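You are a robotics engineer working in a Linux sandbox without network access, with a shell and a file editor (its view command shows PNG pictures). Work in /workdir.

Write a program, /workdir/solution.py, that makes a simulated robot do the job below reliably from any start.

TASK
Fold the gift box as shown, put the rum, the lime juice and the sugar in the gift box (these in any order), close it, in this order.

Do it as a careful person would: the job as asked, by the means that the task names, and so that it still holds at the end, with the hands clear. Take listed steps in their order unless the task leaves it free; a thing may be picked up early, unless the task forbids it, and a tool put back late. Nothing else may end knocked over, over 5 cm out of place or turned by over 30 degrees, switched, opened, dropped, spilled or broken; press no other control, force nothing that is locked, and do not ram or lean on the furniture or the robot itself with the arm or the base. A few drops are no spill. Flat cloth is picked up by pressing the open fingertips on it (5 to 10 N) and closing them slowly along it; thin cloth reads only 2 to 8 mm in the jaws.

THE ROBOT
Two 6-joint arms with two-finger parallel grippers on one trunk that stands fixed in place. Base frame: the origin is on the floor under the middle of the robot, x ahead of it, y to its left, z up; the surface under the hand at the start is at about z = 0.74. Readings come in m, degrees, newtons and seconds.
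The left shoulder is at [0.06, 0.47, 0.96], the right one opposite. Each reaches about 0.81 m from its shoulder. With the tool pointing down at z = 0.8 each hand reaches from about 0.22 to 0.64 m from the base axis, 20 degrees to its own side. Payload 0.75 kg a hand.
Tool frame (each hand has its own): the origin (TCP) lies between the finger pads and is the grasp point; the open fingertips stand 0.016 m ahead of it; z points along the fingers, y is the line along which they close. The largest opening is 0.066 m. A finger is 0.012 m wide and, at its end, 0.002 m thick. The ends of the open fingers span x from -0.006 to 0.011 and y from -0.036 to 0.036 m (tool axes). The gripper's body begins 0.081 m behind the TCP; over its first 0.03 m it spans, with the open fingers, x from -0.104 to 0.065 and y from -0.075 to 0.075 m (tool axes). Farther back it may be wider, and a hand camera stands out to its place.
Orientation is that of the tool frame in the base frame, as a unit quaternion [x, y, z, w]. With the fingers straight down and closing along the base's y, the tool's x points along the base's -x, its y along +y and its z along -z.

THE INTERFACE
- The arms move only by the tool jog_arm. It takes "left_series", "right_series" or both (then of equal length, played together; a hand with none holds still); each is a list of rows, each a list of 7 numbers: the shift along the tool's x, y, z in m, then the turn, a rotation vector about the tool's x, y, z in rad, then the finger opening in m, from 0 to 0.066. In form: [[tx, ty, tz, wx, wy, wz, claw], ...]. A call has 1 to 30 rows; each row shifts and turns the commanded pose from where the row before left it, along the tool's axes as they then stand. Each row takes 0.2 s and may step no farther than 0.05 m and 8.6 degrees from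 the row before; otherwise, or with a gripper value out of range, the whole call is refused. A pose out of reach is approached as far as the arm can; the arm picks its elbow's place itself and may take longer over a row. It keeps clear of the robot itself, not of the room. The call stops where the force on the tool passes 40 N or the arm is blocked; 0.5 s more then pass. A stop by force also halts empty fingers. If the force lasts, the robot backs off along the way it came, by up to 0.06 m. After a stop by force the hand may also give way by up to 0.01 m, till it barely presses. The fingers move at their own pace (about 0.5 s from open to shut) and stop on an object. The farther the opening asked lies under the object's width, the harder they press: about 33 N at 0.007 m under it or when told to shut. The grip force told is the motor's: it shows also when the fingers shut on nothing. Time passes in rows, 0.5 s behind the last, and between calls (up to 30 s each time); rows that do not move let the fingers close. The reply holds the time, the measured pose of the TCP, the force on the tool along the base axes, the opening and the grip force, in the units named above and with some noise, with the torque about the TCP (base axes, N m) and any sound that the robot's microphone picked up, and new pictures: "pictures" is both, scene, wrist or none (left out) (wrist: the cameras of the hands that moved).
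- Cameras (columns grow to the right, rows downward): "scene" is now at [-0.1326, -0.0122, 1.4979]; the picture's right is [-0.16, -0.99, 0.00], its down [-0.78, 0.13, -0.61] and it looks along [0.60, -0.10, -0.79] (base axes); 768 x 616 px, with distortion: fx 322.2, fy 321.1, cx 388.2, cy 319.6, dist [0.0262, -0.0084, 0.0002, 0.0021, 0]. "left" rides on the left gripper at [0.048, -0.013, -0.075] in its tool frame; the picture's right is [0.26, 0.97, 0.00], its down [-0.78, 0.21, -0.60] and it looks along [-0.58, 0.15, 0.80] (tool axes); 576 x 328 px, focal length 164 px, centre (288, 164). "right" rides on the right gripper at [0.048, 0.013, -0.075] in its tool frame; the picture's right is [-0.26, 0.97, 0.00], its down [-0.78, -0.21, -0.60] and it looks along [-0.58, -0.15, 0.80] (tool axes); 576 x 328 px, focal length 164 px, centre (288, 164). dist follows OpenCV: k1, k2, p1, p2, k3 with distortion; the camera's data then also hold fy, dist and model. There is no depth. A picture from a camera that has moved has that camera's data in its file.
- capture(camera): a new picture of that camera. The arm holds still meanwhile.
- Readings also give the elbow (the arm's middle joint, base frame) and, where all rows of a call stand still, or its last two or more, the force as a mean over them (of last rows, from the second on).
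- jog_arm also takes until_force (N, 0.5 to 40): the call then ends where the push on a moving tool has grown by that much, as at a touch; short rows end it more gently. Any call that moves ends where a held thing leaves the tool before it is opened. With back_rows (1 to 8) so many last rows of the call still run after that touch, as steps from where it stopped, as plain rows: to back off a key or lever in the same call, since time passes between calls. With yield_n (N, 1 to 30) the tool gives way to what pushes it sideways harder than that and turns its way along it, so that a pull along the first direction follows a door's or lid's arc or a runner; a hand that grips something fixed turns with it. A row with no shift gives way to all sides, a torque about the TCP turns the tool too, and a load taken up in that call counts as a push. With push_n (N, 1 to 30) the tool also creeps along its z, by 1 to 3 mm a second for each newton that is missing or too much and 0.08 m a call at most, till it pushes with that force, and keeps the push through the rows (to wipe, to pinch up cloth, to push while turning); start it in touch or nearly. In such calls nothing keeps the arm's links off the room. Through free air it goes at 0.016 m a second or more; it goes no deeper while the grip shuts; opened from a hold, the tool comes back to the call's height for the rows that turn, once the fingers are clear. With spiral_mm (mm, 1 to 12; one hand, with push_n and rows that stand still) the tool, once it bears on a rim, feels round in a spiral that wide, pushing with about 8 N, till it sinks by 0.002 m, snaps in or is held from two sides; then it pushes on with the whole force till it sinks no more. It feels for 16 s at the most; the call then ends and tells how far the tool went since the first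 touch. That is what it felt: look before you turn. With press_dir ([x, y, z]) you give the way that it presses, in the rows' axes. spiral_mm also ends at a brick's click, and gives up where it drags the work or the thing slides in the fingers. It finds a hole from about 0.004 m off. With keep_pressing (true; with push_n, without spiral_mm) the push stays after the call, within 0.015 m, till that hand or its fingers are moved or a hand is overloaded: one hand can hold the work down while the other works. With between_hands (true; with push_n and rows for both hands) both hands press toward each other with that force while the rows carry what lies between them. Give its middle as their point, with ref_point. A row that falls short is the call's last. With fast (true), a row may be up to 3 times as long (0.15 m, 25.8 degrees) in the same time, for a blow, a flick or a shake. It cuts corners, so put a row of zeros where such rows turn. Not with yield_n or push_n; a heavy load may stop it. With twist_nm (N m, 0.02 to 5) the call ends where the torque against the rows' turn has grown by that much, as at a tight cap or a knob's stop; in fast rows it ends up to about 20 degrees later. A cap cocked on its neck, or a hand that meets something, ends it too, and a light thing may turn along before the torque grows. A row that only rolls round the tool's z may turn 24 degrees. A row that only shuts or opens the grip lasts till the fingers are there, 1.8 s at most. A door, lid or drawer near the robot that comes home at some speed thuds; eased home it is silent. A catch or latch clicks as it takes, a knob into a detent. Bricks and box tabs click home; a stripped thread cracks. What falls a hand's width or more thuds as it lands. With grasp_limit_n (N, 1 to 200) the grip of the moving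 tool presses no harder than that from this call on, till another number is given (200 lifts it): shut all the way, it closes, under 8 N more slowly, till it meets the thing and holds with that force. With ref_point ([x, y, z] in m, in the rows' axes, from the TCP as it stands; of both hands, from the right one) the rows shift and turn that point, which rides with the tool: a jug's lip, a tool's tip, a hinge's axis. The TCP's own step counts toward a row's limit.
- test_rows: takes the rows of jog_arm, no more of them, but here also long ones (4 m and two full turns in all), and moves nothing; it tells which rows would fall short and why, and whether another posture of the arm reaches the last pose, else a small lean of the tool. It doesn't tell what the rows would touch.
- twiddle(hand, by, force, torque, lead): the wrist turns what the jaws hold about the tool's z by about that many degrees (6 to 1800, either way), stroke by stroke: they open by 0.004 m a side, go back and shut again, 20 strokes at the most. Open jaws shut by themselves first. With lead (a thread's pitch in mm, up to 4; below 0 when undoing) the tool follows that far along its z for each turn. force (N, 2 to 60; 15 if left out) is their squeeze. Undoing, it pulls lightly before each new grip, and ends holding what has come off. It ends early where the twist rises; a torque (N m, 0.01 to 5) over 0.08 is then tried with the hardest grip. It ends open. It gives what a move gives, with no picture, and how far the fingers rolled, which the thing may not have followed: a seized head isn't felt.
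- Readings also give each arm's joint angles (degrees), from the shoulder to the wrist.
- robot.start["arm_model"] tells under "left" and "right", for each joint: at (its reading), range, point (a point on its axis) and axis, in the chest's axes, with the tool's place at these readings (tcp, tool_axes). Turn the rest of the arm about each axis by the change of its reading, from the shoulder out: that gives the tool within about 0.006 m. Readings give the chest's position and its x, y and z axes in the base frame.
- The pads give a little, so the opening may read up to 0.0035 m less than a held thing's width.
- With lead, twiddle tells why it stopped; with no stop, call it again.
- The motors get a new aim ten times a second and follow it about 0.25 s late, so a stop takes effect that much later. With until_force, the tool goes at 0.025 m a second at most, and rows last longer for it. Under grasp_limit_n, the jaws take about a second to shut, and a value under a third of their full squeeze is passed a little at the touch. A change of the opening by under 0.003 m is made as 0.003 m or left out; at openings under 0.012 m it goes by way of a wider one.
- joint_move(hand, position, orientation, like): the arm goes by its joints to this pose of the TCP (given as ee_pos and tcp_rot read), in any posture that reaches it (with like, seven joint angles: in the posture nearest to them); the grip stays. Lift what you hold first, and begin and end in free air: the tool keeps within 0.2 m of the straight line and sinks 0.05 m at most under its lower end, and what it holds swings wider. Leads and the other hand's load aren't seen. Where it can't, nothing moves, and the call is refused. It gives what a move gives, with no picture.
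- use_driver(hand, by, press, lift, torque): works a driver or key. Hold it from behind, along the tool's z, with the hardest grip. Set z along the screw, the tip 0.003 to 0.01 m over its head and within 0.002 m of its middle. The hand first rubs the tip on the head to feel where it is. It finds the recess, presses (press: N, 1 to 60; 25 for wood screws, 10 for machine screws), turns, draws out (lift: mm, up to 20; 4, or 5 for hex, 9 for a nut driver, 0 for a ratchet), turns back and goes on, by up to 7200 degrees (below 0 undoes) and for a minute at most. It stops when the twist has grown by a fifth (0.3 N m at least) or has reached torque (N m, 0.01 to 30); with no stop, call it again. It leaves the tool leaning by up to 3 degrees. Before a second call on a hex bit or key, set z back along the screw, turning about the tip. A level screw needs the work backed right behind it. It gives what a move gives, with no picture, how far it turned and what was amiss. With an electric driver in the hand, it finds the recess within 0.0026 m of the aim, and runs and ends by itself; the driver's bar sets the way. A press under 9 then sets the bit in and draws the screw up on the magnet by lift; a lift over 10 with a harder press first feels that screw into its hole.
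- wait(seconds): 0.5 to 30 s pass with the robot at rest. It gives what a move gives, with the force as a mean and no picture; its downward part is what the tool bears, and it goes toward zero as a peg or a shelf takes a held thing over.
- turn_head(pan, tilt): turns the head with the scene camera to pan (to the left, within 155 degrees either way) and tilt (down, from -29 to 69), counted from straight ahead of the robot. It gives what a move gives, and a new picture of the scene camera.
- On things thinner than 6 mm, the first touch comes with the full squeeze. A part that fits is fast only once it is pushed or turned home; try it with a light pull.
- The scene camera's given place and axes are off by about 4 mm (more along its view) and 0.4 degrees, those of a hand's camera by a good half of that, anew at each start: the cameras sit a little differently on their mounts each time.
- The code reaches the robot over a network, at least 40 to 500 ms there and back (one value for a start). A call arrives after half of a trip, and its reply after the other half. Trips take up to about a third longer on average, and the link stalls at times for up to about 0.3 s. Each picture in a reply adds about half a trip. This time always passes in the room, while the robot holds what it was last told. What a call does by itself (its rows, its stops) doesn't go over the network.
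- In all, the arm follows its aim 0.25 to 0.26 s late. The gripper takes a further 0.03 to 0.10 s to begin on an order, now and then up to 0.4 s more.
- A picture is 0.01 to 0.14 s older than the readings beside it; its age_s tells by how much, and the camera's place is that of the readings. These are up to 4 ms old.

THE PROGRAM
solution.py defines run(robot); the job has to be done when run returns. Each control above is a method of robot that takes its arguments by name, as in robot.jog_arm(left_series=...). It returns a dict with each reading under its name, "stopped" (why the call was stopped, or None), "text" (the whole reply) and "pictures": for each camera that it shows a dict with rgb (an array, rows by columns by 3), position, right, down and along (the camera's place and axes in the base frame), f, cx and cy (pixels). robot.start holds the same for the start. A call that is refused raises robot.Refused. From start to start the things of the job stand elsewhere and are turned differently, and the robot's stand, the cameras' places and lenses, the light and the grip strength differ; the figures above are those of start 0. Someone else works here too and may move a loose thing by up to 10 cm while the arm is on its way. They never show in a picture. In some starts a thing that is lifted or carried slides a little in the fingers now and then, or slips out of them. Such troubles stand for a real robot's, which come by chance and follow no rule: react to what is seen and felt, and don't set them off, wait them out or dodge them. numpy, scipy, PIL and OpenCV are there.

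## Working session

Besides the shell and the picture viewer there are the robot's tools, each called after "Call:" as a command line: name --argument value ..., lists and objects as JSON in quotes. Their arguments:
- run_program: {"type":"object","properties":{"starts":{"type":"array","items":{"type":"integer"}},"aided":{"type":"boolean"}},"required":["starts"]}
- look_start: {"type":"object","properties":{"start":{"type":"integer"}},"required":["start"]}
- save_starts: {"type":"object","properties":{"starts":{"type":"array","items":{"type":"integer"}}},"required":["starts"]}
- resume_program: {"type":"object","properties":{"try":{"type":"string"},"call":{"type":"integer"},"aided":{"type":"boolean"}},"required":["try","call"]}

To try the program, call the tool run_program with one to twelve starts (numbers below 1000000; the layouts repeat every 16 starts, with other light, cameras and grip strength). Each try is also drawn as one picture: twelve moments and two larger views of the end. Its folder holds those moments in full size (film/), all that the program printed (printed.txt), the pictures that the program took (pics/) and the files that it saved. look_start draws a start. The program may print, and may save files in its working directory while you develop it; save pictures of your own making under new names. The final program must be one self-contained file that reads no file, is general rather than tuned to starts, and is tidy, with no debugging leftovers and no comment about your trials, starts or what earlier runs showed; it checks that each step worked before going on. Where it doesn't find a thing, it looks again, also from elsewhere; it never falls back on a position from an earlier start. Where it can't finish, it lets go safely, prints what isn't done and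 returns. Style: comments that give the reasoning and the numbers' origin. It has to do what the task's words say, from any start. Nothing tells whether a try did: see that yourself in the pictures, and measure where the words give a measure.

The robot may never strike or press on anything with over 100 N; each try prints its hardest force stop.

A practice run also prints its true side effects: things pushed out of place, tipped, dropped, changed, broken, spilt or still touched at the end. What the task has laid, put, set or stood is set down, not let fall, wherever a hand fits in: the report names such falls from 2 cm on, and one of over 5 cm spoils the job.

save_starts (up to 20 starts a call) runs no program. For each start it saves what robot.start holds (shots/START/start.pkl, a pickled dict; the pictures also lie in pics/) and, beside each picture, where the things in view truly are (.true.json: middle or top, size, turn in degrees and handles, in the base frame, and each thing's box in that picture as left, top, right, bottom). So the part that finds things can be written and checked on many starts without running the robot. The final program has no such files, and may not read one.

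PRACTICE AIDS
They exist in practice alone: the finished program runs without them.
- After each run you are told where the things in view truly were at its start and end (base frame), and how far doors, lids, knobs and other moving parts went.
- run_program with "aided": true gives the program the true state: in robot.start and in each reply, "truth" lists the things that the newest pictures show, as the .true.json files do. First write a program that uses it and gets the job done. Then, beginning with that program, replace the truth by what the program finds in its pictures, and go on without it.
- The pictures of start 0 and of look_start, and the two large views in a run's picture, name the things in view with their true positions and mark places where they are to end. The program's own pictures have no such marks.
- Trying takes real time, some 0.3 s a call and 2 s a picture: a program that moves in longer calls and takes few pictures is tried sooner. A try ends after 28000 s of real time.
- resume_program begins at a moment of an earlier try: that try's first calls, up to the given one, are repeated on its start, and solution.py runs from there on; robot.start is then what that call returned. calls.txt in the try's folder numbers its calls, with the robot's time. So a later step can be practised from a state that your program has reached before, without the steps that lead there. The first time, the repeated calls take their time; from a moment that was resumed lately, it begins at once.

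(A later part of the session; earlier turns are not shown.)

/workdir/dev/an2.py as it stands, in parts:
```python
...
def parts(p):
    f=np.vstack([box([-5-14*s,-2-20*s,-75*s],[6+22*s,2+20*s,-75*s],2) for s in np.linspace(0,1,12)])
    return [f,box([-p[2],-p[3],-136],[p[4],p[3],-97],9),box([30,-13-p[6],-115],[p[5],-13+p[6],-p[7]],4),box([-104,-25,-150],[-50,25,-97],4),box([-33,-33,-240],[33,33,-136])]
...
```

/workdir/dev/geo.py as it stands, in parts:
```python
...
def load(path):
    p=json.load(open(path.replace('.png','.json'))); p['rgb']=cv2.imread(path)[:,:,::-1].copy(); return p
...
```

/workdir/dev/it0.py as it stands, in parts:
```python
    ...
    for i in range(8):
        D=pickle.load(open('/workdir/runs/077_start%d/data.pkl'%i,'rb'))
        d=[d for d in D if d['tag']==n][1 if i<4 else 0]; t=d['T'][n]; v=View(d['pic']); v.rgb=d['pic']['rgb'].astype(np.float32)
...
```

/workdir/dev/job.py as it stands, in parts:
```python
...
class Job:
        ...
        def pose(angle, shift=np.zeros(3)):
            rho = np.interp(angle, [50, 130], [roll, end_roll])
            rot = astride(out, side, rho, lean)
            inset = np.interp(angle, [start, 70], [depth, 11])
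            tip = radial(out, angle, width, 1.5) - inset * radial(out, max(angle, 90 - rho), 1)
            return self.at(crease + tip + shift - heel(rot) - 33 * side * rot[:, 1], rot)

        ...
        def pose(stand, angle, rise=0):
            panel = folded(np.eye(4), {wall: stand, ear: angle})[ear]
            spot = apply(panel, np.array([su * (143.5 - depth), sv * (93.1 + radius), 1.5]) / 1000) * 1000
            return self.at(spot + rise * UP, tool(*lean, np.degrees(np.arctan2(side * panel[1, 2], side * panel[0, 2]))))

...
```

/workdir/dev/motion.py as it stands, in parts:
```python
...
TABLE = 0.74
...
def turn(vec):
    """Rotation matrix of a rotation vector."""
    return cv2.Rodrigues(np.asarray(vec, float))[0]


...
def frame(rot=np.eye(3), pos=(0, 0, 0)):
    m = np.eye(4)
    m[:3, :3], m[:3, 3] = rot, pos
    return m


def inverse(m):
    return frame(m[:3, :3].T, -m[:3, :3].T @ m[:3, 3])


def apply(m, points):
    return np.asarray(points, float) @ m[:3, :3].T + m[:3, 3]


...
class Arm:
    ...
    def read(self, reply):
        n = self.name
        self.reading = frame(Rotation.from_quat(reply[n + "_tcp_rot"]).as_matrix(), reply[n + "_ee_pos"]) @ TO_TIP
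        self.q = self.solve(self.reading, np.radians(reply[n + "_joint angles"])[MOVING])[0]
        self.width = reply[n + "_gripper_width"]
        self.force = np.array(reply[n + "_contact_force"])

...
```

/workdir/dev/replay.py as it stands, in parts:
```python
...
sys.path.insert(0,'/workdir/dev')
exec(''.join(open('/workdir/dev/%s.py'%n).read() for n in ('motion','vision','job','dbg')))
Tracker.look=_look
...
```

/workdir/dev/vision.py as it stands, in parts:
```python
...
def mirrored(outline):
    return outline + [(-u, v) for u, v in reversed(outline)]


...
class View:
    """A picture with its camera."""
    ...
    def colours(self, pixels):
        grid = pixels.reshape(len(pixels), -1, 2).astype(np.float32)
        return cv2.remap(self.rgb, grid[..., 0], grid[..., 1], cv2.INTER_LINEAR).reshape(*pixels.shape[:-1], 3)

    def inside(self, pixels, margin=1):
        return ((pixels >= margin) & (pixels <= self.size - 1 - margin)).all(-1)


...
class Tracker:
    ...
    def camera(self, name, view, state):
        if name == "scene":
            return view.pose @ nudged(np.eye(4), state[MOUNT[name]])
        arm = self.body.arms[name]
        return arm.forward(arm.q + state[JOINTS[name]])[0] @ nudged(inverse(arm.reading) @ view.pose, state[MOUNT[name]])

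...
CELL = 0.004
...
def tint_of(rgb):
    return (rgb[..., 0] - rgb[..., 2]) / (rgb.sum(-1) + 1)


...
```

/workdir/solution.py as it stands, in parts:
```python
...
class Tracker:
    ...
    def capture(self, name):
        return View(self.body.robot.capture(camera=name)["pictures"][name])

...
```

View /tmp/a.png

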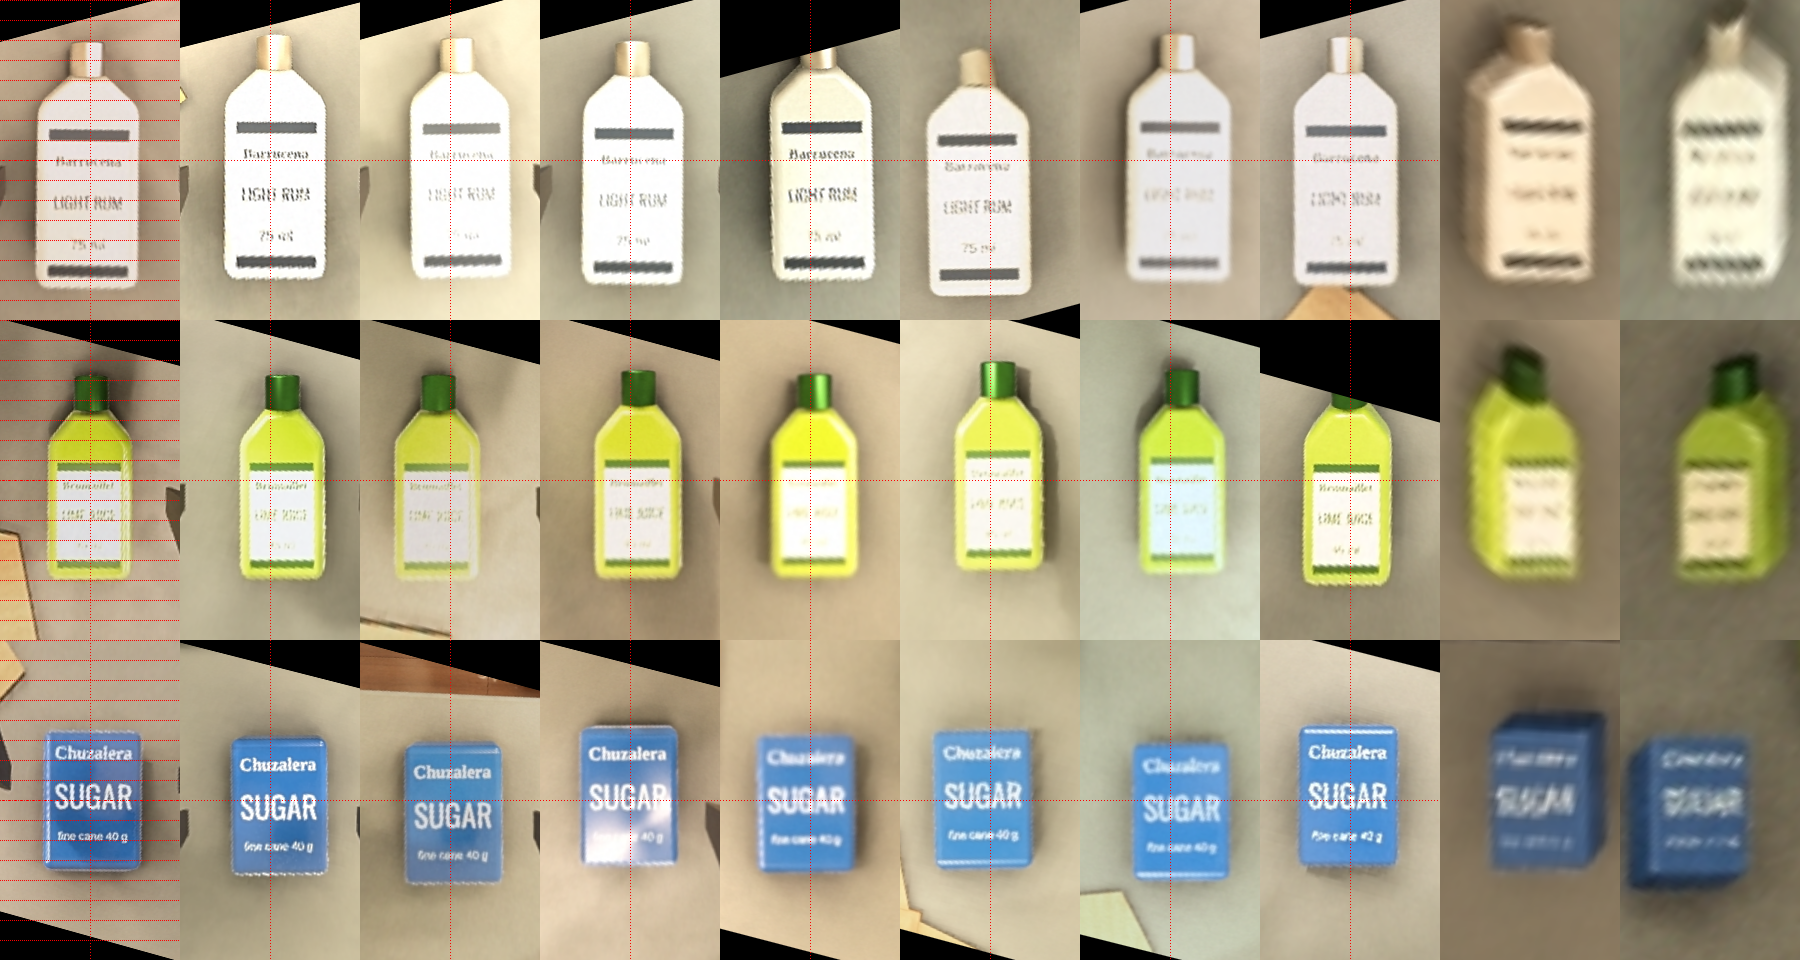

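```bash
cd /workdir; cat > dev/items.py <<'E'


def strip(half, v0, v1):
    return mirrored([(half, v0), (half, v1)])


class Item:
    """A thing that lies flat. Its axes: x across, y along it toward the cap; all sizes in mm.

    parts are convex outlines, marks are (outline, value) on the top; feature maps colours to about 1 on the thing."""

    def __init__(self, name, size, parts, marks, feature):
        self.name, self.parts, self.marks, self.feature = name, parts, marks, feature
        self.width, self.length, self.height = size

    def template(self, yaw, slant, cell):
        """Expected feature, and where it counts, in the plane of the top; the foot shows shifted by slant (m)."""
        half = int((self.length / 2 + 35) / 1000 / cell)
        image = np.zeros((8 * half + 4,) * 2, np.float32)

        def fill(outline, value, shifts):
            points = np.array(outline) / 1000 @ turn([0, 0, yaw])[:2, :2].T
            corners = np.vstack([points + s for s in shifts])[:, ::-1] / cell * 4 + 4 * half + 1.5
            cv2.fillConvexPoly(image, cv2.convexHull(np.round(corners).astype(np.int32)), value)

        shrink = lambda: cv2.resize(image, (2 * half + 1,) * 2, interpolation=cv2.INTER_AREA)
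        for outline in self.parts:
            fill(outline, 1, [0, slant])
        ring = cv2.getStructuringElement(cv2.MORPH_ELLIPSE, (2 * round(0.012 / cell) + 1,) * 2)
        counts = cv2.dilate(shrink(), ring)
        for outline, value in self.marks:
            fill(outline, value, [0])
        return cv2.GaussianBlur(shrink(), (0, 0), 0.0015 / cell), counts

    def match(self, view, camera, middle, reach, cell, yaws, floor):
        """Correlates the plan view round a place with the thing's looks: the best score and turn for each cell, and the cells."""
        top = floor + self.height / 1000
        steps = [np.arange(-round(r / cell), round(r / cell) + 1) * cell for r in np.add(reach, self.length / 2000 + 0.035)]
        grid = np.stack(np.meshgrid(*steps, indexing="ij"), -1) + middle
        points = apply(inverse(camera), np.dstack([grid, np.full(grid.shape[:2], top)]))
        pixels = view.pixels(points)
        seen = view.inside(pixels) & (points[..., 2] > 0.02)
        rgb = view.colours(pixels)
        usual = np.median(rgb[seen], 0) if seen.any() else np.ones(3)
        # The robot's parts are dark and wider than a label's stripe.
        dark = (rgb.max(2) < 0.45 * usual.max()) & (np.ptp(rgb, axis=2) < 25)
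        seen &= cv2.morphologyEx(dark.astype(np.uint8), cv2.MORPH_OPEN, np.ones((round(0.012 / cell),) * 2)) == 0
        image, seen = (self.feature(rgb + 4, usual + 4) * seen).astype(np.float32), seen.astype(np.float32)
        slant = (camera[:2, 3] - middle) * (top - floor) / (camera[2, 3] - floor)
        total = lambda a, kernel: cv2.matchTemplate(a, kernel.astype(np.float32), cv2.TM_CCORR)
        scores = []
        for yaw in yaws:
            looks, counts = self.template(yaw, slant, cell)
            n = total(seen, counts) + 1
            mean, expected = total(image, counts) / n, total(seen, counts * looks) / n
            spread = (total(image ** 2, counts) / n - mean ** 2).clip(0) + 0.1 ** 2
            spread *= (total(seen, counts * looks ** 2) / n - expected ** 2).clip(0.05)
            scores.append((total(image, counts * looks) / n - mean * expected) / np.sqrt(spread) * np.minimum(1, 1.3 * n / counts.sum()))
        half = len(looks) // 2
        return np.array(scores), grid[half:-half, half:-half]

    def refine(self, view, camera, pose, floor=TABLE):
        """Best score and pose near this one, or near this one turned end for end."""
        best = []
        for start in yaw_of(pose) + np.array([0, np.pi]):
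            place, yaw = pose[:2, 3], start
            for reach, cell, step in ((0.016, 0.002, 5.0), (0.004, 0.001, 1.5)):
                yaws = yaw + np.radians(step) * np.arange(-3, 4)
                scores, grid = self.match(view, camera, place, (reach, reach), cell, yaws, floor)
                k, i, j = np.unravel_index(scores.argmax(), scores.shape)
                place, yaw = grid[i, j], yaws[k]
            best.append((float(scores.max()), frame(turn([0, 0, yaw]), [*place, floor])))
        return max(best, key=lambda found: found[0])

    def find(self, view, camera, middle, reach, floor=TABLE):
        """Best score and pose within reach (x, y) of a place."""
        yaws = np.radians(np.arange(0, 360, 15))
        scores, grid = self.match(view, camera, np.array(middle), reach, CELL, yaws, floor)
        peaks, found = scores.max(0), []
        for _ in range(3):
            cell = np.unravel_index(peaks.argmax(), peaks.shape)
            found.append(self.refine(view, camera, frame(turn([0, 0, yaws[scores[(..., *cell)].argmax()]]), [*grid[cell], floor]), floor))
            peaks[np.linalg.norm(grid - grid[cell], axis=2) < 0.04] = -1
            if found[-1][0] > 0.8:
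                break
        return max(found, key=lambda found: found[0])


def yaw_of(pose):
    return np.arctan2(pose[1, 0], pose[0, 0])


def whiteness(rgb, usual):
    return np.clip(np.log(rgb.min(-1) / usual.min()) / 0.4, -2, 2)


def greenness(rgb, usual):
    green = lambda c: (2 * c[..., 1] - c[..., 0] - c[..., 2]) / c.sum(-1)
    return np.clip((green(rgb) - green(usual) - 0.05) / 0.2, 0, 1)


def blueness(rgb, usual):
    return np.clip((tint_of(usual) - tint_of(rgb) - 0.06) / 0.15, 0, 1)


RUM = Item("rum", (52, 125, 22), [mirrored([(26, -62.5), (26, 25), (10, 43)]), strip(9, 43, 62.5)],
           [(strip(20, 11.5, 17.5), -1.2), (strip(20, -56.5, -50.5), -1.2), (strip(9, 45, 62.5), 0.4)], whiteness)
LIME = Item("lime juice", (44, 105, 20), [mirrored([(22, -52.5), (22, 17), (9, 33)]), strip(9, 33, 52.5)],
            [(strip(16, -43, 1), 0)], greenness)
SUGAR = Item("sugar", (50, 70, 22), [strip(25, -35, 35)], [(strip(19, -5, 7), 0.6)], blueness)
ITEMS = (SUGAR, LIME, RUM)
E
cat > dev/it1.py <<'E'
import pickle,numpy as np,time,glob,json
exec(''.join(open('/workdir/dev/%s.py'%n).read() for n in ('motion','vision','items')))
def err(p,t,sym):
    a=(np.degrees(yaw_of(p))-t['yaw']+sym/2)%sym-sym/2; d=turn([0,0,-np.radians(t['yaw'])])[:2,:2]@(p[:2,3]-t['centre'][:2])*1000
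    return '%4.0f %4.0f %5.1f'%(*d,a)
for it in ITEMS:
    print(it.name); sym=180 if it is SUGAR else 360
    for i in range(8):
        D=pickle.load(open('/workdir/runs/077_start%d/data.pkl'%i,'rb')); out=[]; t0=time.time()
        for d in D:
            if d['tag'] not in ('scene',it.name): continue
            t=d['T'][it.name]; v=View(d['pic'])
            if d['tag']=='scene':
                r=sorted([it.find(v,d['camera'],(0.48,s*0.33),(0.28,0.33)) for s in (1,-1)],key=lambda f:-f[0]); s,p=r[0]; out.append('(%.2f)'%r[1][0])
            else: s,p=it.find(v,d['camera'],t['centre'][:2],(0.12,0.12))
            out.append('%.2f %s |'%(s,err(p,t,sym)))
        print(i,*out,'%.1fs'%(time.time()-t0))
E
python3 dev/it1.py
```

```text
sugar
0 (0.00) 0.84   -1   -1  -3.0 | 0.86    2    1  -1.5 | 0.79    2    2  -2.0 | 1.6s
1 (0.00) 0.88    3   -1  -1.0 | 0.87    4   -5   0.5 | 0.79    4   -5   0.5 | 1.5s
2 (0.04) 0.89   -1   -6  -1.5 | 0.87    2   -9   0.5 | 0.80    2   -9  -1.0 | 1.5s
3 (0.00) 0.91    2    1   1.5 | 0.78   -1    0   0.0 | 0.70   -2   -1   0.0 | 2.0s
4 (0.00) 0.89   -4   -1  -0.5 | 0.87   -2    1  -0.5 | 0.78   -2   -1  -0.5 | 1.7s
5 (0.05) 0.90   -4    6  -1.0 | 0.87   -3    2   0.5 | 0.77   -3    3   0.5 | 1.7s
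6 (0.00) 0.90    4   -0  -0.5 | 0.85    7   -3  -0.5 | 0.77    6   -5  -0.5 | 1.6s
7 (0.00) 0.94   -1   -3  -0.5 | 0.87   -1    0  -0.5 | 0.78   -2    1  -2.0 | 1.4s
lime juice
0 (0.00) 0.82    0    3   1.5 | 0.77   -1    2  -0.0 | 0.74    0    3  -0.5 | 2.5s
1 (0.08) 0.83    3    4   2.0 | 0.76    6    3   0.5 | 0.75    6    3  -1.0 | 2.6s
2 (0.00) 0.84   -7    5   1.5 | 0.71   -8    3  -0.0 | 0.67   -7    2   1.5 | 2.8s
3 (0.00) 0.85   -3   -0   2.5 | 0.84    3    4   0.5 | 0.79    3    4  -1.0 | 2.2s
4 (0.00) 0.85    4    3  -2.5 | 0.81    1    4   0.5 | 0.76    1    5   0.5 | 2.2s
5 (0.00) 0.83    3    8   2.5 | 0.81    4    8   0.5 | 0.81    4    9   0.5 | 1.7s
6 (0.00) 0.84    2    4   0.0 | 0.79    6    6  -0.5 | 0.72    6    6   1.0 | 2.6s
7 (0.00) 0.84    1   -4  -0.5 | 0.84   -2    1  -2.0 | 0.80   -2   -0  -2.0 | 1.6s
rum
0 (0.44) 0.71   -1  -43 -180.0 | 0.79    1   -2   0.0 | 0.73    2   -2  -3.0 | 3.6s
1 (0.46) 0.64   16    2  -1.0 | 0.80    3    2  -0.5 | 0.75    3    2   1.0 | 3.6s
2 (0.44) 0.70    3  -38 -180.0 | 0.70    7    1   0.0 | 0.59   11    2  -0.0 | 3.5s
3 (0.53) 0.63   18   -0   0.5 | 0.77    4   -0  -2.5 | 0.73    3   -1   0.5 | 3.4s
4 (0.44) 0.69    6  -39 179.5 | 0.69    8    2   1.0 | 0.61   12    1  -2.0 | 3.5s
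5 (0.45) 0.62  -15   -1   0.5 | 0.79   -7   -4   0.5 | 0.54   -4   -5   3.5 | 3.5s
6 (0.49) 0.71   -0    3   2.5 | 0.67    8    2  -2.5 | 0.62   11    2  -4.0 | 3.7s
7 (0.44) 0.70    4    4  -3.0 | 0.83   -2   -0   0.5 | 0.81   -2   -0   0.5 | 2.3s
```

```bash
cd /workdir; python3 - <<'E'
s=open('dev/items.py').read()
a=s.index('    def template(self'); b=s.index('    def match(self')
s=s[:a]+'''    def templates(self, yaw, slant, cell):
        """(Expected feature, where it counts) for the outline and for the marks, in the plane of the top, where
        the foot shows shifted by slant (m)."""
        half = int((self.length / 2 + 35) / 1000 / cell)

        def drawn(outlines, shifts):
            image = np.zeros((8 * half + 4,) * 2, np.float32)
            for outline in outlines:
                points = np.array(outline) / 1000 @ turn([0, 0, yaw])[:2, :2].T
                corners = np.vstack([points + s for s in shifts])[:, ::-1] / cell * 4 + 4 * half + 1.5
                cv2.fillConvexPoly(image, cv2.convexHull(np.round(corners).astype(np.int32)), 1)
            return cv2.GaussianBlur(cv2.resize(image, (2 * half + 1,) * 2, interpolation=cv2.INTER_AREA), (0, 0), 0.0013 / cell)

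        disc = lambda r: cv2.getStructuringElement(cv2.MORPH_ELLIPSE, (2 * round(r / cell) + 1,) * 2)
        whole, marks = drawn(self.parts, [0, slant]), drawn(self.marks, [0])
        pairs = [(whole, cv2.dilate(whole, disc(0.012)) * (1 - cv2.dilate(marks, disc(0.002))))]
        return pairs + [(1 - marks, cv2.erode(drawn(self.parts[:1], [0]), disc(0.002)))] * bool(self.marks)

'''+s[b:]
a=s.index('        scores = []'); b=s.index('    def refine')
s=s[:a]+'''
        def likeness(looks, counts):
            n = total(seen, counts) + 1
            mean, expected = total(image, counts) / n, total(seen, counts * looks) / n
            spread = (total(image ** 2, counts) / n - mean ** 2).clip(0) + 0.1 ** 2
            spread *= (total(seen, counts * looks ** 2) / n - expected ** 2).clip(0.03)
            return (total(image, counts * looks) / n - mean * expected) / np.sqrt(spread) * np.minimum(1, 1.3 * n / counts.sum())

        scores = np.array([np.mean([likeness(*pair) for pair in self.templates(yaw, slant, cell)], 0) for yaw in yaws])
        half = (len(grid) - scores.shape[1]) // 2
        return scores, grid[half:-half, half:-half]

'''+s[b:]
a=s.index('RUM = ')
s=s[:a]+'''RUM = Item("rum", (52, 125, 22), [mirrored([(26, -62.5), (26, 25), (10, 43)]), strip(9, 43, 62.5)],
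           [strip(20, 11.5, 17.5), strip(20, -56.5, -50.5)], whiteness)
LIME = Item("lime juice", (44, 105, 20), [mirrored([(22, -52.5), (22, 17), (9, 33)]), strip(9, 33, 52.5)],
            [strip(16, -43, 1)], greenness)
SUGAR = Item("sugar", (50, 70, 22), [strip(25, -35, 35)], [], blueness)
ITEMS = (SUGAR, LIME, RUM)
'''
open('dev/items.py','w').write(s)
E
python3 dev/it1.py
```

```text
sugar
0 (0.00) 0.81   -2   -0  -3.0 | 0.85    2    3  -1.5 | 0.77    2    4  -2.0 | 1.7s
1 (0.00) 0.87    3   -1  -1.0 | 0.86    4   -5   0.5 | 0.77    4   -5  -2.5 | 1.7s
2 (0.47) 0.89   -1   -6  -1.5 | 0.86    2   -9   0.5 | 0.78    1  -12   0.5 | 1.7s
3 (0.00) 0.91    2    1   1.5 | 0.77   -1    0   0.0 | 0.68   -2   -1   0.0 | 2.1s
4 (0.00) 0.88   -4   -1  -0.5 | 0.86   -1    2  -0.5 | 0.76   -2   -0  -2.0 | 1.8s
5 (0.00) 0.90   -4    6  -1.0 | 0.85   -3    3   0.5 | 0.75   -3    7  -1.0 | 1.7s
6 (0.00) 0.89    4   -0  -0.5 | 0.84    7   -3  -0.5 | 0.75    7   -3  -2.0 | 1.7s
7 (0.01) 0.93   -1   -3  -0.5 | 0.84   -1    0  -0.5 | 0.75   -2   -0  -1.0 | 1.7s
lime juice
0 (0.00) 0.82    2    3  -0.5 | 0.78    0    3  -0.5 | 0.77    0    3  -0.5 | 4.4s
1 (0.10) 0.81    3    4   0.5 | 0.77    6    3   0.5 | 0.77    7    3  -1.5 | 4.2s
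2 (0.00) 0.83   -6    4   1.5 | 0.73   -7    4   1.5 | 0.69   -6    3   1.5 | 4.2s
3 (0.00) 0.83   -3   -0   2.5 | 0.85    4    5   0.5 | 0.82    3    4   0.5 | 2.8s
4 (0.00) 0.83    4    4  -2.5 | 0.83    1    4   0.5 | 0.80    1    5   0.5 | 3.7s
5 (0.00) 0.81    2    9   2.5 | 0.81    5    9  -1.0 | 0.83    4    9   0.5 | 3.0s
6 (0.00) 0.83    3    4   1.0 | 0.80    6    6  -0.5 | 0.74    6    6   1.0 | 4.3s
7 (0.00) 0.82    0   -4   1.0 | 0.86   -2    1  -0.5 | 0.82   -1    0  -2.0 | 3.1s
rum
0 (0.46) 0.81    1   -4  -1.5 | 0.85    1   -2  -1.5 | 0.81   -1   -2   0.0 | 3.5s
1 (0.46) 0.74    7    3  -0.5 | 0.84    3    2  -0.5 | 0.80    3    2  -0.5 | 5.4s
2 (0.46) 0.75    3    1   0.0 | 0.78    5    1   1.5 | 0.66    7    2   1.5 | 6.8s
3 (0.46) 0.72    3    1  -1.0 | 0.83    1   -0   0.5 | 0.79    1   -0   0.5 | 5.5s
4 (0.48) 0.73    8    1  -0.5 | 0.78    7    2   1.5 | 0.69    7    2   1.5 | 5.7s
5 (0.46) 0.67   -5   -3   2.5 | 0.83   -7   -4   0.5 | 0.58   -6   -4   0.5 | 5.0s
6 (0.47) 0.78    5    3  -1.0 | 0.78    6    2  -1.0 | 0.70    7    2  -1.0 | 6.1s
7 (0.48) 0.77   -1    3   0.0 | 0.88   -2   -0   0.5 | 0.86   -2   -0   0.5 | 3.8s
```

```bash
cd /workdir; sed -i 's/scores = np.array(\[np.mean(\[likeness(\*pair) for pair in self.templates(yaw, slant, cell)\], 0) for yaw in yaws\])/scores = np.array([[likeness(*pair) for pair in self.templates(yaw, slant, cell)] for yaw in yaws]).clip(0)\n        scores = scores.prod(1) ** (1 \/ scores.shape[1])/' dev/items.py; cat > dev/it2.py <<'E'
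import pickle,numpy as np,time,glob,json
exec(open('/workdir/dev/it1.py').read().split('for it in ITEMS')[0])
for i in range(16):
    st=pickle.load(open('/workdir/shots/%d/start.pkl'%i,'rb')); v=View(st['pictures']['scene'])
    T=json.load(open('/workdir/shots/%d/pics/000_scene.true.json'%i)); T={x['name']:x for x in (T['things'] if isinstance(T,dict) else T)}; out=[]
    for it in ITEMS:
        r=sorted([it.find(v,v.pose,(0.48,s*0.33),(0.28,0.33)) for s in (1,-1)],key=lambda f:-f[0]); s,p=r[0]
        out.append('(%.2f) %.2f %s |'%(r[1][0],s,err(p,T[it.name],180 if it is SUGAR else 360) if it.name in T else 'hidden'))
    print(i,*out)
E
python3 dev/it2.py; for r in 043 044 045 046 047 048 049; do echo == $r; sed -n '/^def run/,/^BLOB/p' runs/${r}_start9/solution.py | grep -v '^BLOB' | cut -c1-220; done; cat runs/049_start9/printed.txt | head -50
```

```text
0 (0.56) 0.87    3   -3  -1.5 | (0.00) 0.82    0    8  -0.5 | (0.45) 0.80   -3   -1  -1.5 |
1 (0.59) 0.88   -2    0  -2.5 | (0.00) 0.82    0    0   0.5 | (0.45) 0.69    8   -1  -2.0 |
2 (0.48) 0.89   -7   -7  -1.5 | (0.00) 0.82   -3   12  -0.0 | (0.46) 0.75   -6   -2  -1.5 |
3 (0.00) 0.91    6    7   1.5 | (0.00) 0.83   -3  -10   2.5 | (0.51) 0.69   -2   -3  -1.0 |
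4 (0.47) 0.87   -7    2   2.5 | (0.00) 0.82    9    2  -2.5 | (0.48) 0.50  511  115  49.5 |
5 (0.00) 0.90    1    8  -1.0 | (0.00) 0.79    5    3   2.5 | (0.47) 0.62    1    7   0.5 |
6 (0.63) 0.90   -6    3  -0.5 | (0.00) 0.83   -5   -0  -1.5 | (0.47) 0.76   -4   -6  -1.0 |
7 (0.00) 0.89   -6   -2  -2.0 | (0.00) 0.14  -16  -28 -168.5 | (0.55) 0.75   -2   -2  -1.5 |
8 (0.00) 0.91   -4   -7   0.5 | (0.00) 0.83    0   -4  -1.5 | (0.53) 0.68   11    1  -2.5 |
9 (0.00) 0.92  -11   10   1.0 | (0.00) 0.83    6  -12  -0.5 | (0.47) 0.50 -524  307 -39.5 |
10 (0.00) 0.90   -7   10   1.0 | (0.00) 0.83    3  -11   0.5 | (0.47) 0.69   -6    9   1.0 |
11 (0.01) 0.86    1   -3   2.5 | (0.00) 0.83    2   -2  -1.5 | (0.52) 0.69   -2    0   1.0 |
12 (0.00) 0.85    3  -11   2.5 | (0.00) 0.82   -7    9  -2.0 | (0.55) 0.76    5   -6  -0.5 |
13 (0.62) 0.84   -7    9   0.5 | (0.00) 0.83  -10   -2  -1.5 | (0.49) 0.73    7   -3  -0.5 |
14 (0.19) 0.88  -10    8   0.0 | (0.00) 0.81   -8   13   0.5 | (0.50) 0.81   -8    8  -0.5 |
15 (0.03) 0.85   11   -5  -2.0 | (0.00) 0.84   -6   12   1.5 | (0.49) 0.71   -6    4  -1.0 |
== 043
def run(robot):
    j=restore(robot,BLOB); b=j.body
    try:
        j.slide(frame(pos=[.365,.10,TABLE]),{'left':(0,130),'right':(0,-230)})
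        snap(b); j.park('right'); j.look('scene'); checkpoint('slid',j)
        j.pinch('left',[112,93.1,0],V,58.4,-1,8,40,lean=2)
        snap(b)
        j.pinch('left',[91.5,110,0],U,52,1,6,44)
        snap(b); checkpoint('side',j)
        assert b.robot.T['gift box']['centre'][2]<0.744
        j.hold('right',-10,-60)
        j.sweep('left',[91.5,50],U,53.2,-1,truth_angles(b.robot.T)['far side'],158,roll=10,lean=20)
        snap(b); checkpoint('side2',j)
        for su in (1,-1):
            j.tuck_ear('left',su,1); snap(b)
        checkpoint('ears',j)
    except Stop as e: print(e); j.rise('left',60)
    snap(b)

== 044
def run(robot):
    j=restore(robot,BLOB); b=j.body
    try:
        j.pinch('left',[112,93.1,0],V,58.4,-1,8,40,lean=2)
        snap(b)
        j.pinch('left',[91.5,110,0],U,52,1,6,44)
        snap(b); checkpoint('side',j)
        assert b.robot.T['gift box']['centre'][2]<0.744
        j.hold('right',-10,-60)
        j.sweep('left',[91.5,50],U,53.2,-1,truth_angles(b.robot.T)['far side'],152,roll=10,lean=20,dwell=0.5)
        snap(b); checkpoint('side2',j)
        for su in (1,-1):
            j.tuck_ear('left',su,1); snap(b)
        checkpoint('ears',j)
    except Stop as e: print(e); j.rise('left',60)
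    snap(b)

== 045
def run(robot):
    j=restore(robot,BLOB); b=j.body; h='left'; arm=j.arms[h]
    def tips(side):
        B=inverse(j.eye.box)@arm.pose
        return np.array([apply(B,[0,s*side*arm.width/2,0])[2]*1000 for s in (-1,1)])
    for u,side in ((0,-1),(60,1)):
        mid=np.array([u,40.,0]) if u==0 else np.array([u,40.,0])
    for place,side in (([112,60,0],-1),([112,60,0],1),([-40,0,0],1)):
        place=np.array(place,float)
        j.over(h,place,astride(V,side,0,0),66,60); b.move(h,[j.at(place+30*UP,astride(V,side,0,0))]); j.look(h); print(j.eye.last)
        for roll in (3,-3):
            R=astride(V,side,roll,0)
            b.move(h,[j.at(place+14*UP,R)],0.008); b.move(h,[j.at(place+4.7*UP,R)],0.003,push=-3*UP); o=[tips(side).min()]
            for F in (6,10,14):
                b.move(h,[j.at(place+4.7*UP,R)]*3,push=-F*UP); o+=[tips(side).min(),arm.force[2]]
            note(side,roll,*o)
            b.move(h,[j.at(place+14*UP,R)],0.008)
    j.rise(h,60)

== 046
def run(robot):
    j=restore(robot,BLOB); b=j.body
    try:
        j.pinch('left',[112,93.1,0],V,58.4,-1,8,40,lean=2)
        snap(b)
        j.pinch('left',[91.5,110,0],U,52,1,6,44)
        snap(b); checkpoint('side',j)
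        assert b.robot.T['gift box']['centre'][2]<0.744
        j.hold('right',-10,-60)
        j.sweep('left',[91.5,50],U,53.2,-1,truth_angles(b.robot.T)['far side'],152,roll=10,lean=20,dwell=0.5)
        snap(b); checkpoint('side2',j)
        for su in (1,-1):
            j.tuck_ear('left',su,1); snap(b)
        checkpoint('ears',j)
    except Stop as e: print(e); j.rise('left',60)
    snap(b)

== 047
def run(robot):
    j=restore(robot,BLOB); b=j.body
    try:
        j.hold('right',-10,-60)
        for dwell in (0.5,30,90,240):
            j.sweep('left',[91.5,50],U,53.2,-1,truth_angles(b.robot.T)['far side'],115,roll=10,lean=20,dwell=dwell)
            snap(b,'dwell %s'%dwell)
    except Stop as e: print(e); j.rise('left',60)
    snap(b)

== 048
def run(robot):
    j=restore(robot,BLOB); b=j.body
    try:
        j.hold('right',-10,-60)
        for dwell in (0.5,30,90,240,600):
            j.sweep('left',[91.5,50],U,53.2,-1,truth_angles(b.robot.T)['far side'],100,roll=10,lean=20,dwell=dwell)
            snap(b,'dwell %s'%dwell)
        for i in range(3):
            b.robot.wait(seconds=30); snap(b,'free')
    except Stop as e: print(e); j.rise('left',60)

== 049
def run(robot):
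    j=restore(robot,BLOB); b=j.body
    for a in j.arms.values(): a.limits[5]=np.radians([-192,192])
    try:
        j.hold('right',-10,-60)
        j.sweep('left',[91.5,50],U,53.2,-1,truth_angles(b.robot.T)['far side'],168,roll=10,lean=20,dwell=1)
        snap(b); checkpoint('side2',j)
        j.hold('right',0,-125)
        for su in (1,-1):
            j.tuck_ear('left',su,1,-su,145); snap(b)
        j.rise('right',90); j.park('right')
        checkpoint('front',j)
        j.hold('left',0,125)
        for su in (1,-1):
            j.tuck_ear('right',su,-1,su,145,(-5,-6) if su>0 else (0,0)); snap(b)
        checkpoint('ears',j)
    except Stop as e: print(e); j.rise('left',60)
    snap(b)

   hold [-2.1 -0.3 -1.9] [ 9.2 13.9 17.6]
   look ('left', 78, 111, 3.7, True) err [3.6 3.3] 0.2
   sweep [ 0.7 -0.2 -0.5]
   at 86 #148 box [0.361, 0.095, 0.741] -178.0 t0 fFE18 nFE-36 fBE1 nBE-37 fS79 nS87
   at 166 #150 box [0.359, 0.094, 0.741] -177.0 t0 fFE-15 nFE-36 fBE-14 nBE-37 fS142 nS87
   end #152 box [0.359, 0.094, 0.741] -177.0 t0 fFE-24 nFE-36 fBE-23 nBE-37 fS145 nS87
 #155 box [0.359, 0.094, 0.741] -177.0 t0 fFE-3 fBE-8 nBE-37 fS80 nS87
CHECKPOINT side2 155
   hold [ 0.  -3.4 -2. ] [ 5.7  8.7 16.7]
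   look ('left', 57, 67, 2.4, True) err [2.6 5.5] 0.4
   ear 3.1 [-1.8  0.  -1.8]
   mid #167 box [0.359, 0.092, 0.742] -177.0 t1 fFE45 fBE-8 nBE-37 fS81
   end #169 box [0.359, 0.092, 0.742] -177.0 t0 fFE142 fBE-8 nBE-37 fS78
 #173 box [0.359, 0.092, 0.741] -177.0 t0 fFE75 fBE-8 nBE-37 fS80
   look ('left', 149, 297, 1.4, True) err [3.1 1.4] 0.1
   ear 2.5 [-1.6  2.  -2.8]
   mid #180 box [0.359, 0.092, 0.743] -177.0 t1 fFE75 nFE46 fBE-8 nBE-37 nS85 BW1
   end #182 box [0.359, 0.092, 0.741] -177.0 t0 fFE75 nFE138 fBE-8 nBE-37 nS83
 #186 box [0.359, 0.092, 0.741] -177.0 t0 nFE73 fBE-8 nBE-37 fS80 nS86
CHECKPOINT front 189
   hold [-0.5  0.2 -0.9] [ 5.4 -3.8 15.9]
   ear 4.2 [-0.5  0.9 -1.9]
   mid #201 box [0.359, 0.089, 0.742] -178.0 t0 fFE75 nFE73 fBE40 fS87 nS86 BW-1
   end #203 box [0.359, 0.089, 0.742] -178.0 t0 nFE73 fBE143 nBE-37 fS79 nS86
 #207 box [0.359, 0.089, 0.741] -178.0 t0 fFE75 nFE73 fBE76 fS80 nS86
   look ('right', 171, 217, 1.1, True) err [3.2 3. ] 0.5
   ear 2.5 [2.  1.2 3.1]
   mid #214 box [0.359, 0.089, 0.742] -178.0 t0 fFE75 nFE73 fBE76 nBE48 fS80 nS88 BW-1
   end #216 box [0.359, 0.09, 0.741] -178.0 t0 fFE75 nFE73 fBE76 nBE143 fS80 nS92
 #220 box [0.359, 0.09, 0.741] -178.0 t0 fFE75 nFE73 fBE76 nBE75 fS80 nS89
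CHECKPOINT ears 220
 #221 box [0.359, 0.09, 0.741] -178.0 t0 fFE75 nFE73 fBE76 nBE75 fS80 nS89
```

```bash
cd /workdir; for r in 057 062 066 072 074 075; do echo == $r; sed -n '/^def run/,/^BLOB/p' runs/${r}_start9/solution.py | grep -v '^BLOB' | cut -c1-200; grep -v look runs/${r}_start9/printed.txt | cut -c1-130 | head -42; done
```

```text
== 057
def run(robot):
    j=restore(robot,BLOB); b=j.body; pose=j.front_pose
    def tell(t):
        T=b.robot; snap(b,'%s w%.1f g%.0f %s f%s'%(t,b.arms['left'].width*1000,b.reply['left_grasp_force'],j.where('left'),b.arms['left'].force),'left')
    try:
        j.over("left",(-10,93),astride(V,1,0,0),40,70); b.move("left",[pose(78,9,0,30)],0.004,opening=0.03); b.grip('left',0,6); tell('low')
        for r in (-5,-10,-15,-20):
            b.move('left',[pose(88.5,8-r*0.08,r,9)]*3); tell('roll %d'%r)
        b.grip('left',0.04); tell('open')
        j.rise('left',85)
        snap(b); checkpoint('front',j)
    except Stop as e: print(e); snap(b,'','left'); j.rise('left',90)

low w8.1 g33 [-8.7 92.3  9.7] f[ 0.5 -0.3  4.1] #269 box [0.361, 0.09, 0.742] -177.0 t0 FW90 WT77 IW103 fBE76 nBE75 fS89 nS90
   SOUND 270 heard: click, click ['heard']
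roll -5 w8.7 g33 [-8.7 92.7  9.3] f[-7.3  8.4  2.9] #271 box [0.361, 0.09, 0.742] -177.0 t0 FW90 WT80 IW100 fBE76 nBE75 fS89 nS90
roll -10 w10.1 g33 [-5.8 92.3 12.3] f[-5.  10.7  5.6] #273 box [0.363, 0.089, 0.743] -178.0 t1 FW90 WT81 IW100 fBE76 nBE75 fS89 nS
roll -15 w14.0 g33 [-5.4 94.  12.8] f[-4.7 14.3  5.8] #275 box [0.363, 0.089, 0.744] -178.0 t1 FW90 WT81 IW99 fBE76 nBE75 fS89 nS9
roll -20 w18.5 g33 [-5.3 95.9 12.6] f[-3.1 15.5  6.5] #277 box [0.363, 0.089, 0.744] -178.0 t1 FW90 WT82 IW99 fBE76 nBE75 fS89 nS9
open w39.5 g0 [-10.5  92.8  11.1] f[-3.6  7.1  4.1] #279 box [0.363, 0.088, 0.742] -178.0 t0 FW90 WT81 IW98 fBE76 nBE75 fS89 nS90
 #281 box [0.362, 0.088, 0.742] -178.0 t0 FW90 WT81 IW98 fBE76 nBE75 fS89 nS90
CHECKPOINT front 281
== 062
def run(robot):
    j=restore(robot,BLOB); b=j.body
    def true(): snap(b); j.eye.angles.update(truth_angles(b.robot.T))
    try:
        b.grip('right',0.035); j.park('right')
        j.take_front(); j.carry(frame(np.eye(3),[.365,.08,TABLE])); true()
        for su in (1,-1): j.flatten_ear(su)
        true(); checkpoint('ears',j)
        j.raise_lid(90); true(); checkpoint('raised',j)
    except Stop as e: print(e); snap(b,'','right'); snap(b)

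   front 8.4 [ 1.8 93.2 15.2]
 #291 box [0.364, 0.08, 0.742] -180.0 t0 FW90 WT82 IW99 fBE75 nBE75 fS89 nS90
   flat [-14.3 -13.8   3. ] #297 box [0.368, 0.079, 0.742] -178.0 t0 FW90 WT82 IW99 fFE90 fBE172 nBE75 fS89 nS90
   free #299 box [0.368, 0.078, 0.741] -179.0 t0 FW90 WT82 IW99 fFE90 fBE102 nBE75 fS89 nS90
   flat [ 8.8  9.8 -4.7] #306 box [0.366, 0.077, 0.742] -179.0 t0 FW90 WT82 IW99 fBE102 nBE172 fS89 nS90
   free #308 box [0.366, 0.077, 0.742] -179.0 t0 FW90 WT82 IW99 nFE90 fBE102 nBE101 fS89 nS90
 #309 box [0.366, 0.077, 0.742] -179.0 t0 FW90 WT82 IW99 nFE90 fBE102 nBE101 fS89 nS90
CHECKPOINT ears 309
   down #319 box [0.366, 0.083, 0.741] -179.0 t0 FW90 WT82 IW98 fFE90 fBE102 fS89 nS90 LID3
   at 17 #321 box [0.365, 0.083, 0.741] -180.0 t0 FW90 WT82 IW98 fFE90 fBE102 FL1 fS89 nS90 LID9
   at 30 #323 box [0.365, 0.083, 0.741] 180.0 t0 FW90 WT82 IW98 fFE90 fBE102 FL3 fS89 nS90 LID26
   at 42 #325 box [0.365, 0.083, 0.741] 180.0 t0 FW90 WT82 IW98 fBE102 nBE101 FL3 fS89 nS90 LID42
   at 54 #327 box [0.365, 0.083, 0.741] 180.0 t0 FW90 WT82 IW98 fBE102 nBE101 FL3 fS89 nS90 LID51
   at 66 #329 box [0.365, 0.083, 0.742] 180.0 t0 FW90 WT82 IW98 fBE102 nBE101 FL3 fS89 nS90 LID62
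   at 78 #331 box [0.365, 0.083, 0.742] 180.0 t1 FW90 WT82 IW98 fBE102 nBE101 FL2 fS89 nS90 LID76
   at 90 #333 box [0.365, 0.083, 0.742] 180.0 t0 FW90 WT82 IW98 fBE102 nBE101 fS89 nS90 LID25 BW-1
   raised #336 box [0.365, 0.083, 0.742] 180.0 t0 FW90 WT82 IW98 fFE90 fBE102 nBE101 FL1 fS89 nS90 LID25
 #337 box [0.365, 0.083, 0.742] 180.0 t0 FW90 WT82 IW98 fFE90 fBE102 nBE101 FL1 fS89 nS90 LID25
CHECKPOINT raised 337
== 066
def run(robot):
    j=restore(robot,BLOB); b=j.body
    def true(): snap(b); j.eye.angles.update(truth_angles(b.robot.T))
    try:
        true(); j.raise_lid(); true(); checkpoint('up',j)
        for su in (1,-1):
            j.fold_wing(su,140,15+5*su); true(); checkpoint('wing%d'%su,j)
        j.fold_flap(); true(); checkpoint('flap',j)
        j.raise_back_wall(); true(); checkpoint('open',j)
    except Stop as e: print(e); snap(b,'','right'); snap(b)

 #310 FW90 WT82 IW99 nFE90 fBE102 nBE101 fS89 nS90 box[0.366, 0.077, 0.742] -179.0 t0
   under #316 LID-2 BW29 box[0.367, 0.082, 0.753] 180.0 t7
   up #319 FL2 LID111 BW39 box[0.366, 0.081, 0.755] 180.0 t7
 #324 LID55 BW0 box[0.364, 0.079, 0.742] -180.0 t0
CHECKPOINT up 324
   wing 1.7
   rolled #331 FL0 fW138 box[0.365, 0.077, 0.742] -179.0 t0
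   free #335 fW74 box[0.365, 0.076, 0.742] -180.0 t0
 #336 
CHECKPOINT wing1 336
   wing 1.7
   rolled #343 FL-9 nW139
   free #347 FL-1 nW75 LID52 box[0.365, 0.076, 0.742] -179.0 t0
 #348 
CHECKPOINT wing-1 348
   flap 1.7
   led (0, 30, 50) [-8.2 -6.6  2.7] #354 fFE90 FL47 LID32 box[0.366, 0.076, 0.742] -179.0 t0
   led (0, 2, 110) [ -8.  -11.8   3.1] #356 FL109 LID4 box[0.367, 0.077, 0.742] -179.0 t0
   led (0, 2, 85) [8.3 2.5 0.6] #358 FL85 box[0.366, 0.077, 0.742] -179.0 t0
   open #361 FL89 BW-2
   flat #363 FL172 LID1 box[0.366, 0.078, 0.742] -179.0 t0
   free #367 FL104 box[0.367, 0.078, 0.742] -179.0 t0
 #368 
CHECKPOINT flap 368
   under #373 LID4 BW28 box[0.364, 0.081, 0.753] 180.0 t7
   up #376 LID85 BW7 box[0.362, 0.081, 0.754] 180.0 t7
   slid #378 LID80
   under #380 LID86 BW5 box[0.364, 0.083, 0.754] 180.0 t7
   wall 22 [-1.  -8.2 -6.4] #382 LID69 BW20 box[0.363, 0.084, 0.758] 180.0 t9
   wall 47 [-1.6 -4.9 -5.8] #384 LID42 BW46 box[0.363, 0.084, 0.758] 179.0 t9
   wall 70 [-1.7 -5.2 -7. ] #386 LID40 BW63 box[0.362, 0.083, 0.76] 179.0 t10
   wall 92 [ -7.9 -12.2   2.8] #388 BW90 box[0.362, 0.083, 0.761] 179.0 t11
 #392 LID36 BW48 box[0.362, 0.079, 0.741] -180.0 t0
CHECKPOINT open 392
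== 072
def run(robot):
    j=restore(robot,BLOB); b=j.body
    def true(): snap(b); j.eye.angles.update(truth_angles(b.robot.T))
    try:
        true(); j.fold_flap(110,1,140); true(); checkpoint('flap',j)
        for su in (1,-1):
            j.sweep('right',(su*87.2,-258),su*U,45.2,su,65,162,10,-su*5-5,dwell=3); true()
        checkpoint('wings',j)
        j.raise_back_wall(); true(); checkpoint('open',j)
        b.grip('left',0.04,3); j.rise('left',90); true()
        j.close(); checkpoint('closing',j); j.let_go()
    except Stop as e: print(e); snap(b,'','right'); snap(b)

 #349 FW90 WT82 IW99 nFE90 fBE102 nBE101 fS89 nS90 nW75 LID52 box[0.365, 0.076, 0.742] -179.0 t0
   flap 1.7
   led (0, 30, 50) [-9.6 -7.1  1.5] #355 fFE90 FL46 fW74 LID33 box[0.366, 0.076, 0.742] -179.0 t0
   led (0, 2, 110) [ -7.6 -11.5   2.7] #357 FL109 LID4 box[0.367, 0.076, 0.742] -179.0 t0
   led (0, 2, 85) [ 9.7  1.1 -0.1] #359 FL85 box[0.366, 0.077, 0.742] -179.0 t0
   open #362 FL91 BW-2
   flat #364 FL147 LID1 box[0.367, 0.078, 0.742] -179.0 t0
   free #368 FL82 LID7
 #369 
CHECKPOINT flap 369
   sweep [-1.8  1.4 -3. ]
   at 113 #376 fW96 LID5 box[0.362, 0.076, 0.742] 178.0 t0
   at 161 #378 fW129 LID1 box[0.36, 0.076, 0.742] 177.0 t0
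   end #380 fW134
 #383 fW78 LID10
   sweep [ 0.2  1.2 -0.3]
   at 113 #391 nW62 LID2
   at 161 #393 box[0.36, 0.076, 0.742] 178.0 t0
   end #395 box[0.361, 0.076, 0.742] 178.0 t0
 #398 
CHECKPOINT wings 398
   under #405 LID4 BW28 box[0.362, 0.08, 0.753] 179.0 t7
   up #408 LID86 BW7 box[0.363, 0.081, 0.754] 179.0 t7
   slid #410 LID78 BW5
   under #412 LID86 box[0.364, 0.082, 0.753] 180.0 t7
   wall 22 [-2.  -7.6 -6.7] #414 LID70 BW17 box[0.364, 0.083, 0.758] 179.0 t9
   wall 47 [-2.1 -6.  -6.9] #416 LID43 BW44 box[0.364, 0.084, 0.758] 179.0 t9
   wall 70 [-1.8 -4.2 -6.3] #418 LID39 BW61 box[0.363, 0.083, 0.759] 179.0 t10
   wall 92 [ -7.3 -12.    1.9] #420 IW97 BW83 box[0.363, 0.083, 0.761] 179.0 t11
 #424 LID35 BW46 box[0.363, 0.078, 0.741] 180.0 t0
CHECKPOINT open 424
 #427 
   (75, 34.8, 2, 0) [-1.7 -3.4 -4.4] #437 LID43 BW75
   (75, 65, 2, 3) [ -9.5 -12.6  10.7] #439 fW76 LID49 BW78
   (75, 85, 2, 6) [-11.1 -15.1  18.3] #441 LID47 BW82 box[0.364, 0.079, 0.741] 180.0 t0
   (75, 97, 2, 8) [ -8.2 -12.1  21.4] #443 BW84
stopped in row 12 (right hand): the force on the tool passed its limit at 40 N (the readings are from after the stop); the command
 #445 fBE113 nBE113 fW74 LID39 BW91 box[0.366, 0.082, 0.741] 180.0 t0
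 #446 
== 074
def run(robot):
    j=restore(robot,BLOB); b=j.body
    def true(): snap(b); j.eye.angles.update(truth_angles(b.robot.T))
    try:
        true(); j.park('right'); b.grip('left',0.04,3); j.hold('left',0,-162,0,35); true()
        for su in (1,-1):
            j.sweep('right',(su*87.2,-270),su*U,45.2,su,65,160,10,-su*12,dwell=3); true()
        j.park('right'); j.take_front(); true(); checkpoint('wings',j)
        j.raise_back_wall(); true(); checkpoint('open',j)
        b.grip('left',0.04,3); j.rise('left',90); true()
        j.close(84); checkpoint('closing',j); j.let_go()
    except Stop as e: print(e); snap(b,'','right'); snap(b)

 #370 FW90 WT82 IW99 fBE102 nBE101 FL82 fS89 nS90 fW74 nW75 LID7 box[0.367, 0.078, 0.742] -179.0 t0
   hold [-0.9 -1.  -0.4] [ 10.1 -14.4  16.9]
 #378 LID1 BW-2 box[0.367, 0.076, 0.742] -179.0 t0
   sweep [-0.2 -0.7 -2.1]
   at 113 #385 fW118 box[0.367, 0.077, 0.742] -179.0 t0
   at 158 #387 fW161 box[0.367, 0.077, 0.742] -180.0 t0
   end #389 fW163
 #392 fW95
   sweep [-1.1  0.8 -0.6]
   at 113 #400 nW116 box[0.366, 0.077, 0.742] -180.0 t0
   at 158 #402 nW161
   end #404 
 #407 nW94 box[0.366, 0.078, 0.742] -180.0 t0
   front 8.1 [ 1.4 91.9 13.4]
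 #415 box[0.365, 0.078, 0.742] -180.0 t0
CHECKPOINT wings 415
   under #420 LID5 BW29 box[0.365, 0.082, 0.754] -180.0 t7
   up #423 LID84 BW7 box[0.364, 0.082, 0.755] -180.0 t7
   slid #425 LID82 box[0.364, 0.082, 0.756] -180.0 t7
   under #427 LID86 BW5 box[0.365, 0.083, 0.756] -180.0 t7
   wall 22 [-2.8 -6.7 -6. ] #429 LID71 BW18 box[0.365, 0.084, 0.76] 180.0 t10
   wall 47 [-1.  -5.6 -6.6] #431 LID44 BW43 box[0.365, 0.084, 0.761] 180.0 t10
   wall 70 [-1.6 -4.9 -6. ] #433 LID41 BW62 box[0.364, 0.083, 0.762] 180.0 t11
   wall 92 [ -7.4 -13.    1.2] #435 BW84 box[0.365, 0.083, 0.764] 180.0 t11
 #439 LID36 BW48 box[0.363, 0.08, 0.742] -180.0 t0
CHECKPOINT open 439
 #442 box[0.363, 0.079, 0.741] -180.0 t0
   (84, 36.1, 2, 0) [-5.9 -8.7  3.3] #452 LID47 BW82 box[0.364, 0.078, 0.741] 179.0 t0
   (84, 65, 2, 3) [-6.3 -7.7  6.1] #454 fBE95 nBE97 LID64 BW84
   (84, 85, 2, 6) [-3.8 -8.2  9.2] #456 fBE89 nBE89 LID80 BW86
   (84, 97, 2, 8) [-4.3 -7.7 14.1] #458 FL69 LID82 BW88 box[0.363, 0.078, 0.741] 179.0 t0
   (90, 90, 5, 10) [ -7.7 -15.5  17.5] #460 fBE98 nBE98 FL74 LID79 BW91
   (90, 90, 12, 15) [ -2.6 -18.1  24.5] #462 fBE116 nBE116 FL76 box[0.364, 0.08, 0.741] 179.0 t0
CHECKPOINT closing 462
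 #464 fBE102 nBE101 FL73 box[0.364, 0.08, 0.741] 180.0 t0
 #466 LID58 BW89 box[0.364, 0.079, 0.741] 180.0 t0
 #468 LID42 BW53 box[0.364, 0.078, 0.741] 180.0 t0
 #471 
== 075
def run(robot):
    j=restore(robot,BLOB); b=j.body
    def true(): snap(b); j.eye.angles.update(truth_angles(b.robot.T))
    try:
        true(); b.grip('left',0.04,3); j.rise('left',90); true()
        j.close(84); checkpoint('closing',j); j.let_go()
    except Stop as e: print(e); snap(b,'','right'); snap(b)

 #440 FW90 WT82 IW99 fFE90 FL81 fS89 nS90 fW95 nW94 LID36 BW48 box[0.363, 0.08, 0.742] -180.0 t0
 #443 nBE101 box[0.363, 0.079, 0.741] -180.0 t0
   (84, 36.1, 2, 0) [-7.5 -8.1  3.5] #453 fBE101 LID47 BW81 box[0.363, 0.079, 0.741] 180.0 t0
   (84, 65, 2, 3) [-7.  -9.6  7.1] #455 LID58 BW84
   (84, 85, 2, 6) [-4.9 -6.6 10. ] #457 fBE89 nBE89 LID80 BW86
   left 112 45 #459 
   left 112 80 #461 
   left 98 80 #463 
   left 83 78 #465 FL84
   left 83 70 #467 FL92
   (84, 95, 2, 10) [-5.5 -6.4 14.8] #470 FL86 LID94 BW88 box[0.362, 0.078, 0.741] -180.0 t0
   (90, 90, 5, 14) [ -7.4 -14.5  21.3] #472 fBE94 nBE94 FL89 LID92 BW91 box[0.361, 0.078, 0.741] -180.0 t0
   (90, 90, 12, 20) [ -3.5 -18.   28.8] #474 nBE98 box[0.362, 0.08, 0.741] -180.0 t0
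CHECKPOINT closing 474
 #476 
 #478 nBE96 BW88 box[0.362, 0.079, 0.741] -180.0 t0
 #480 
 #483 
```

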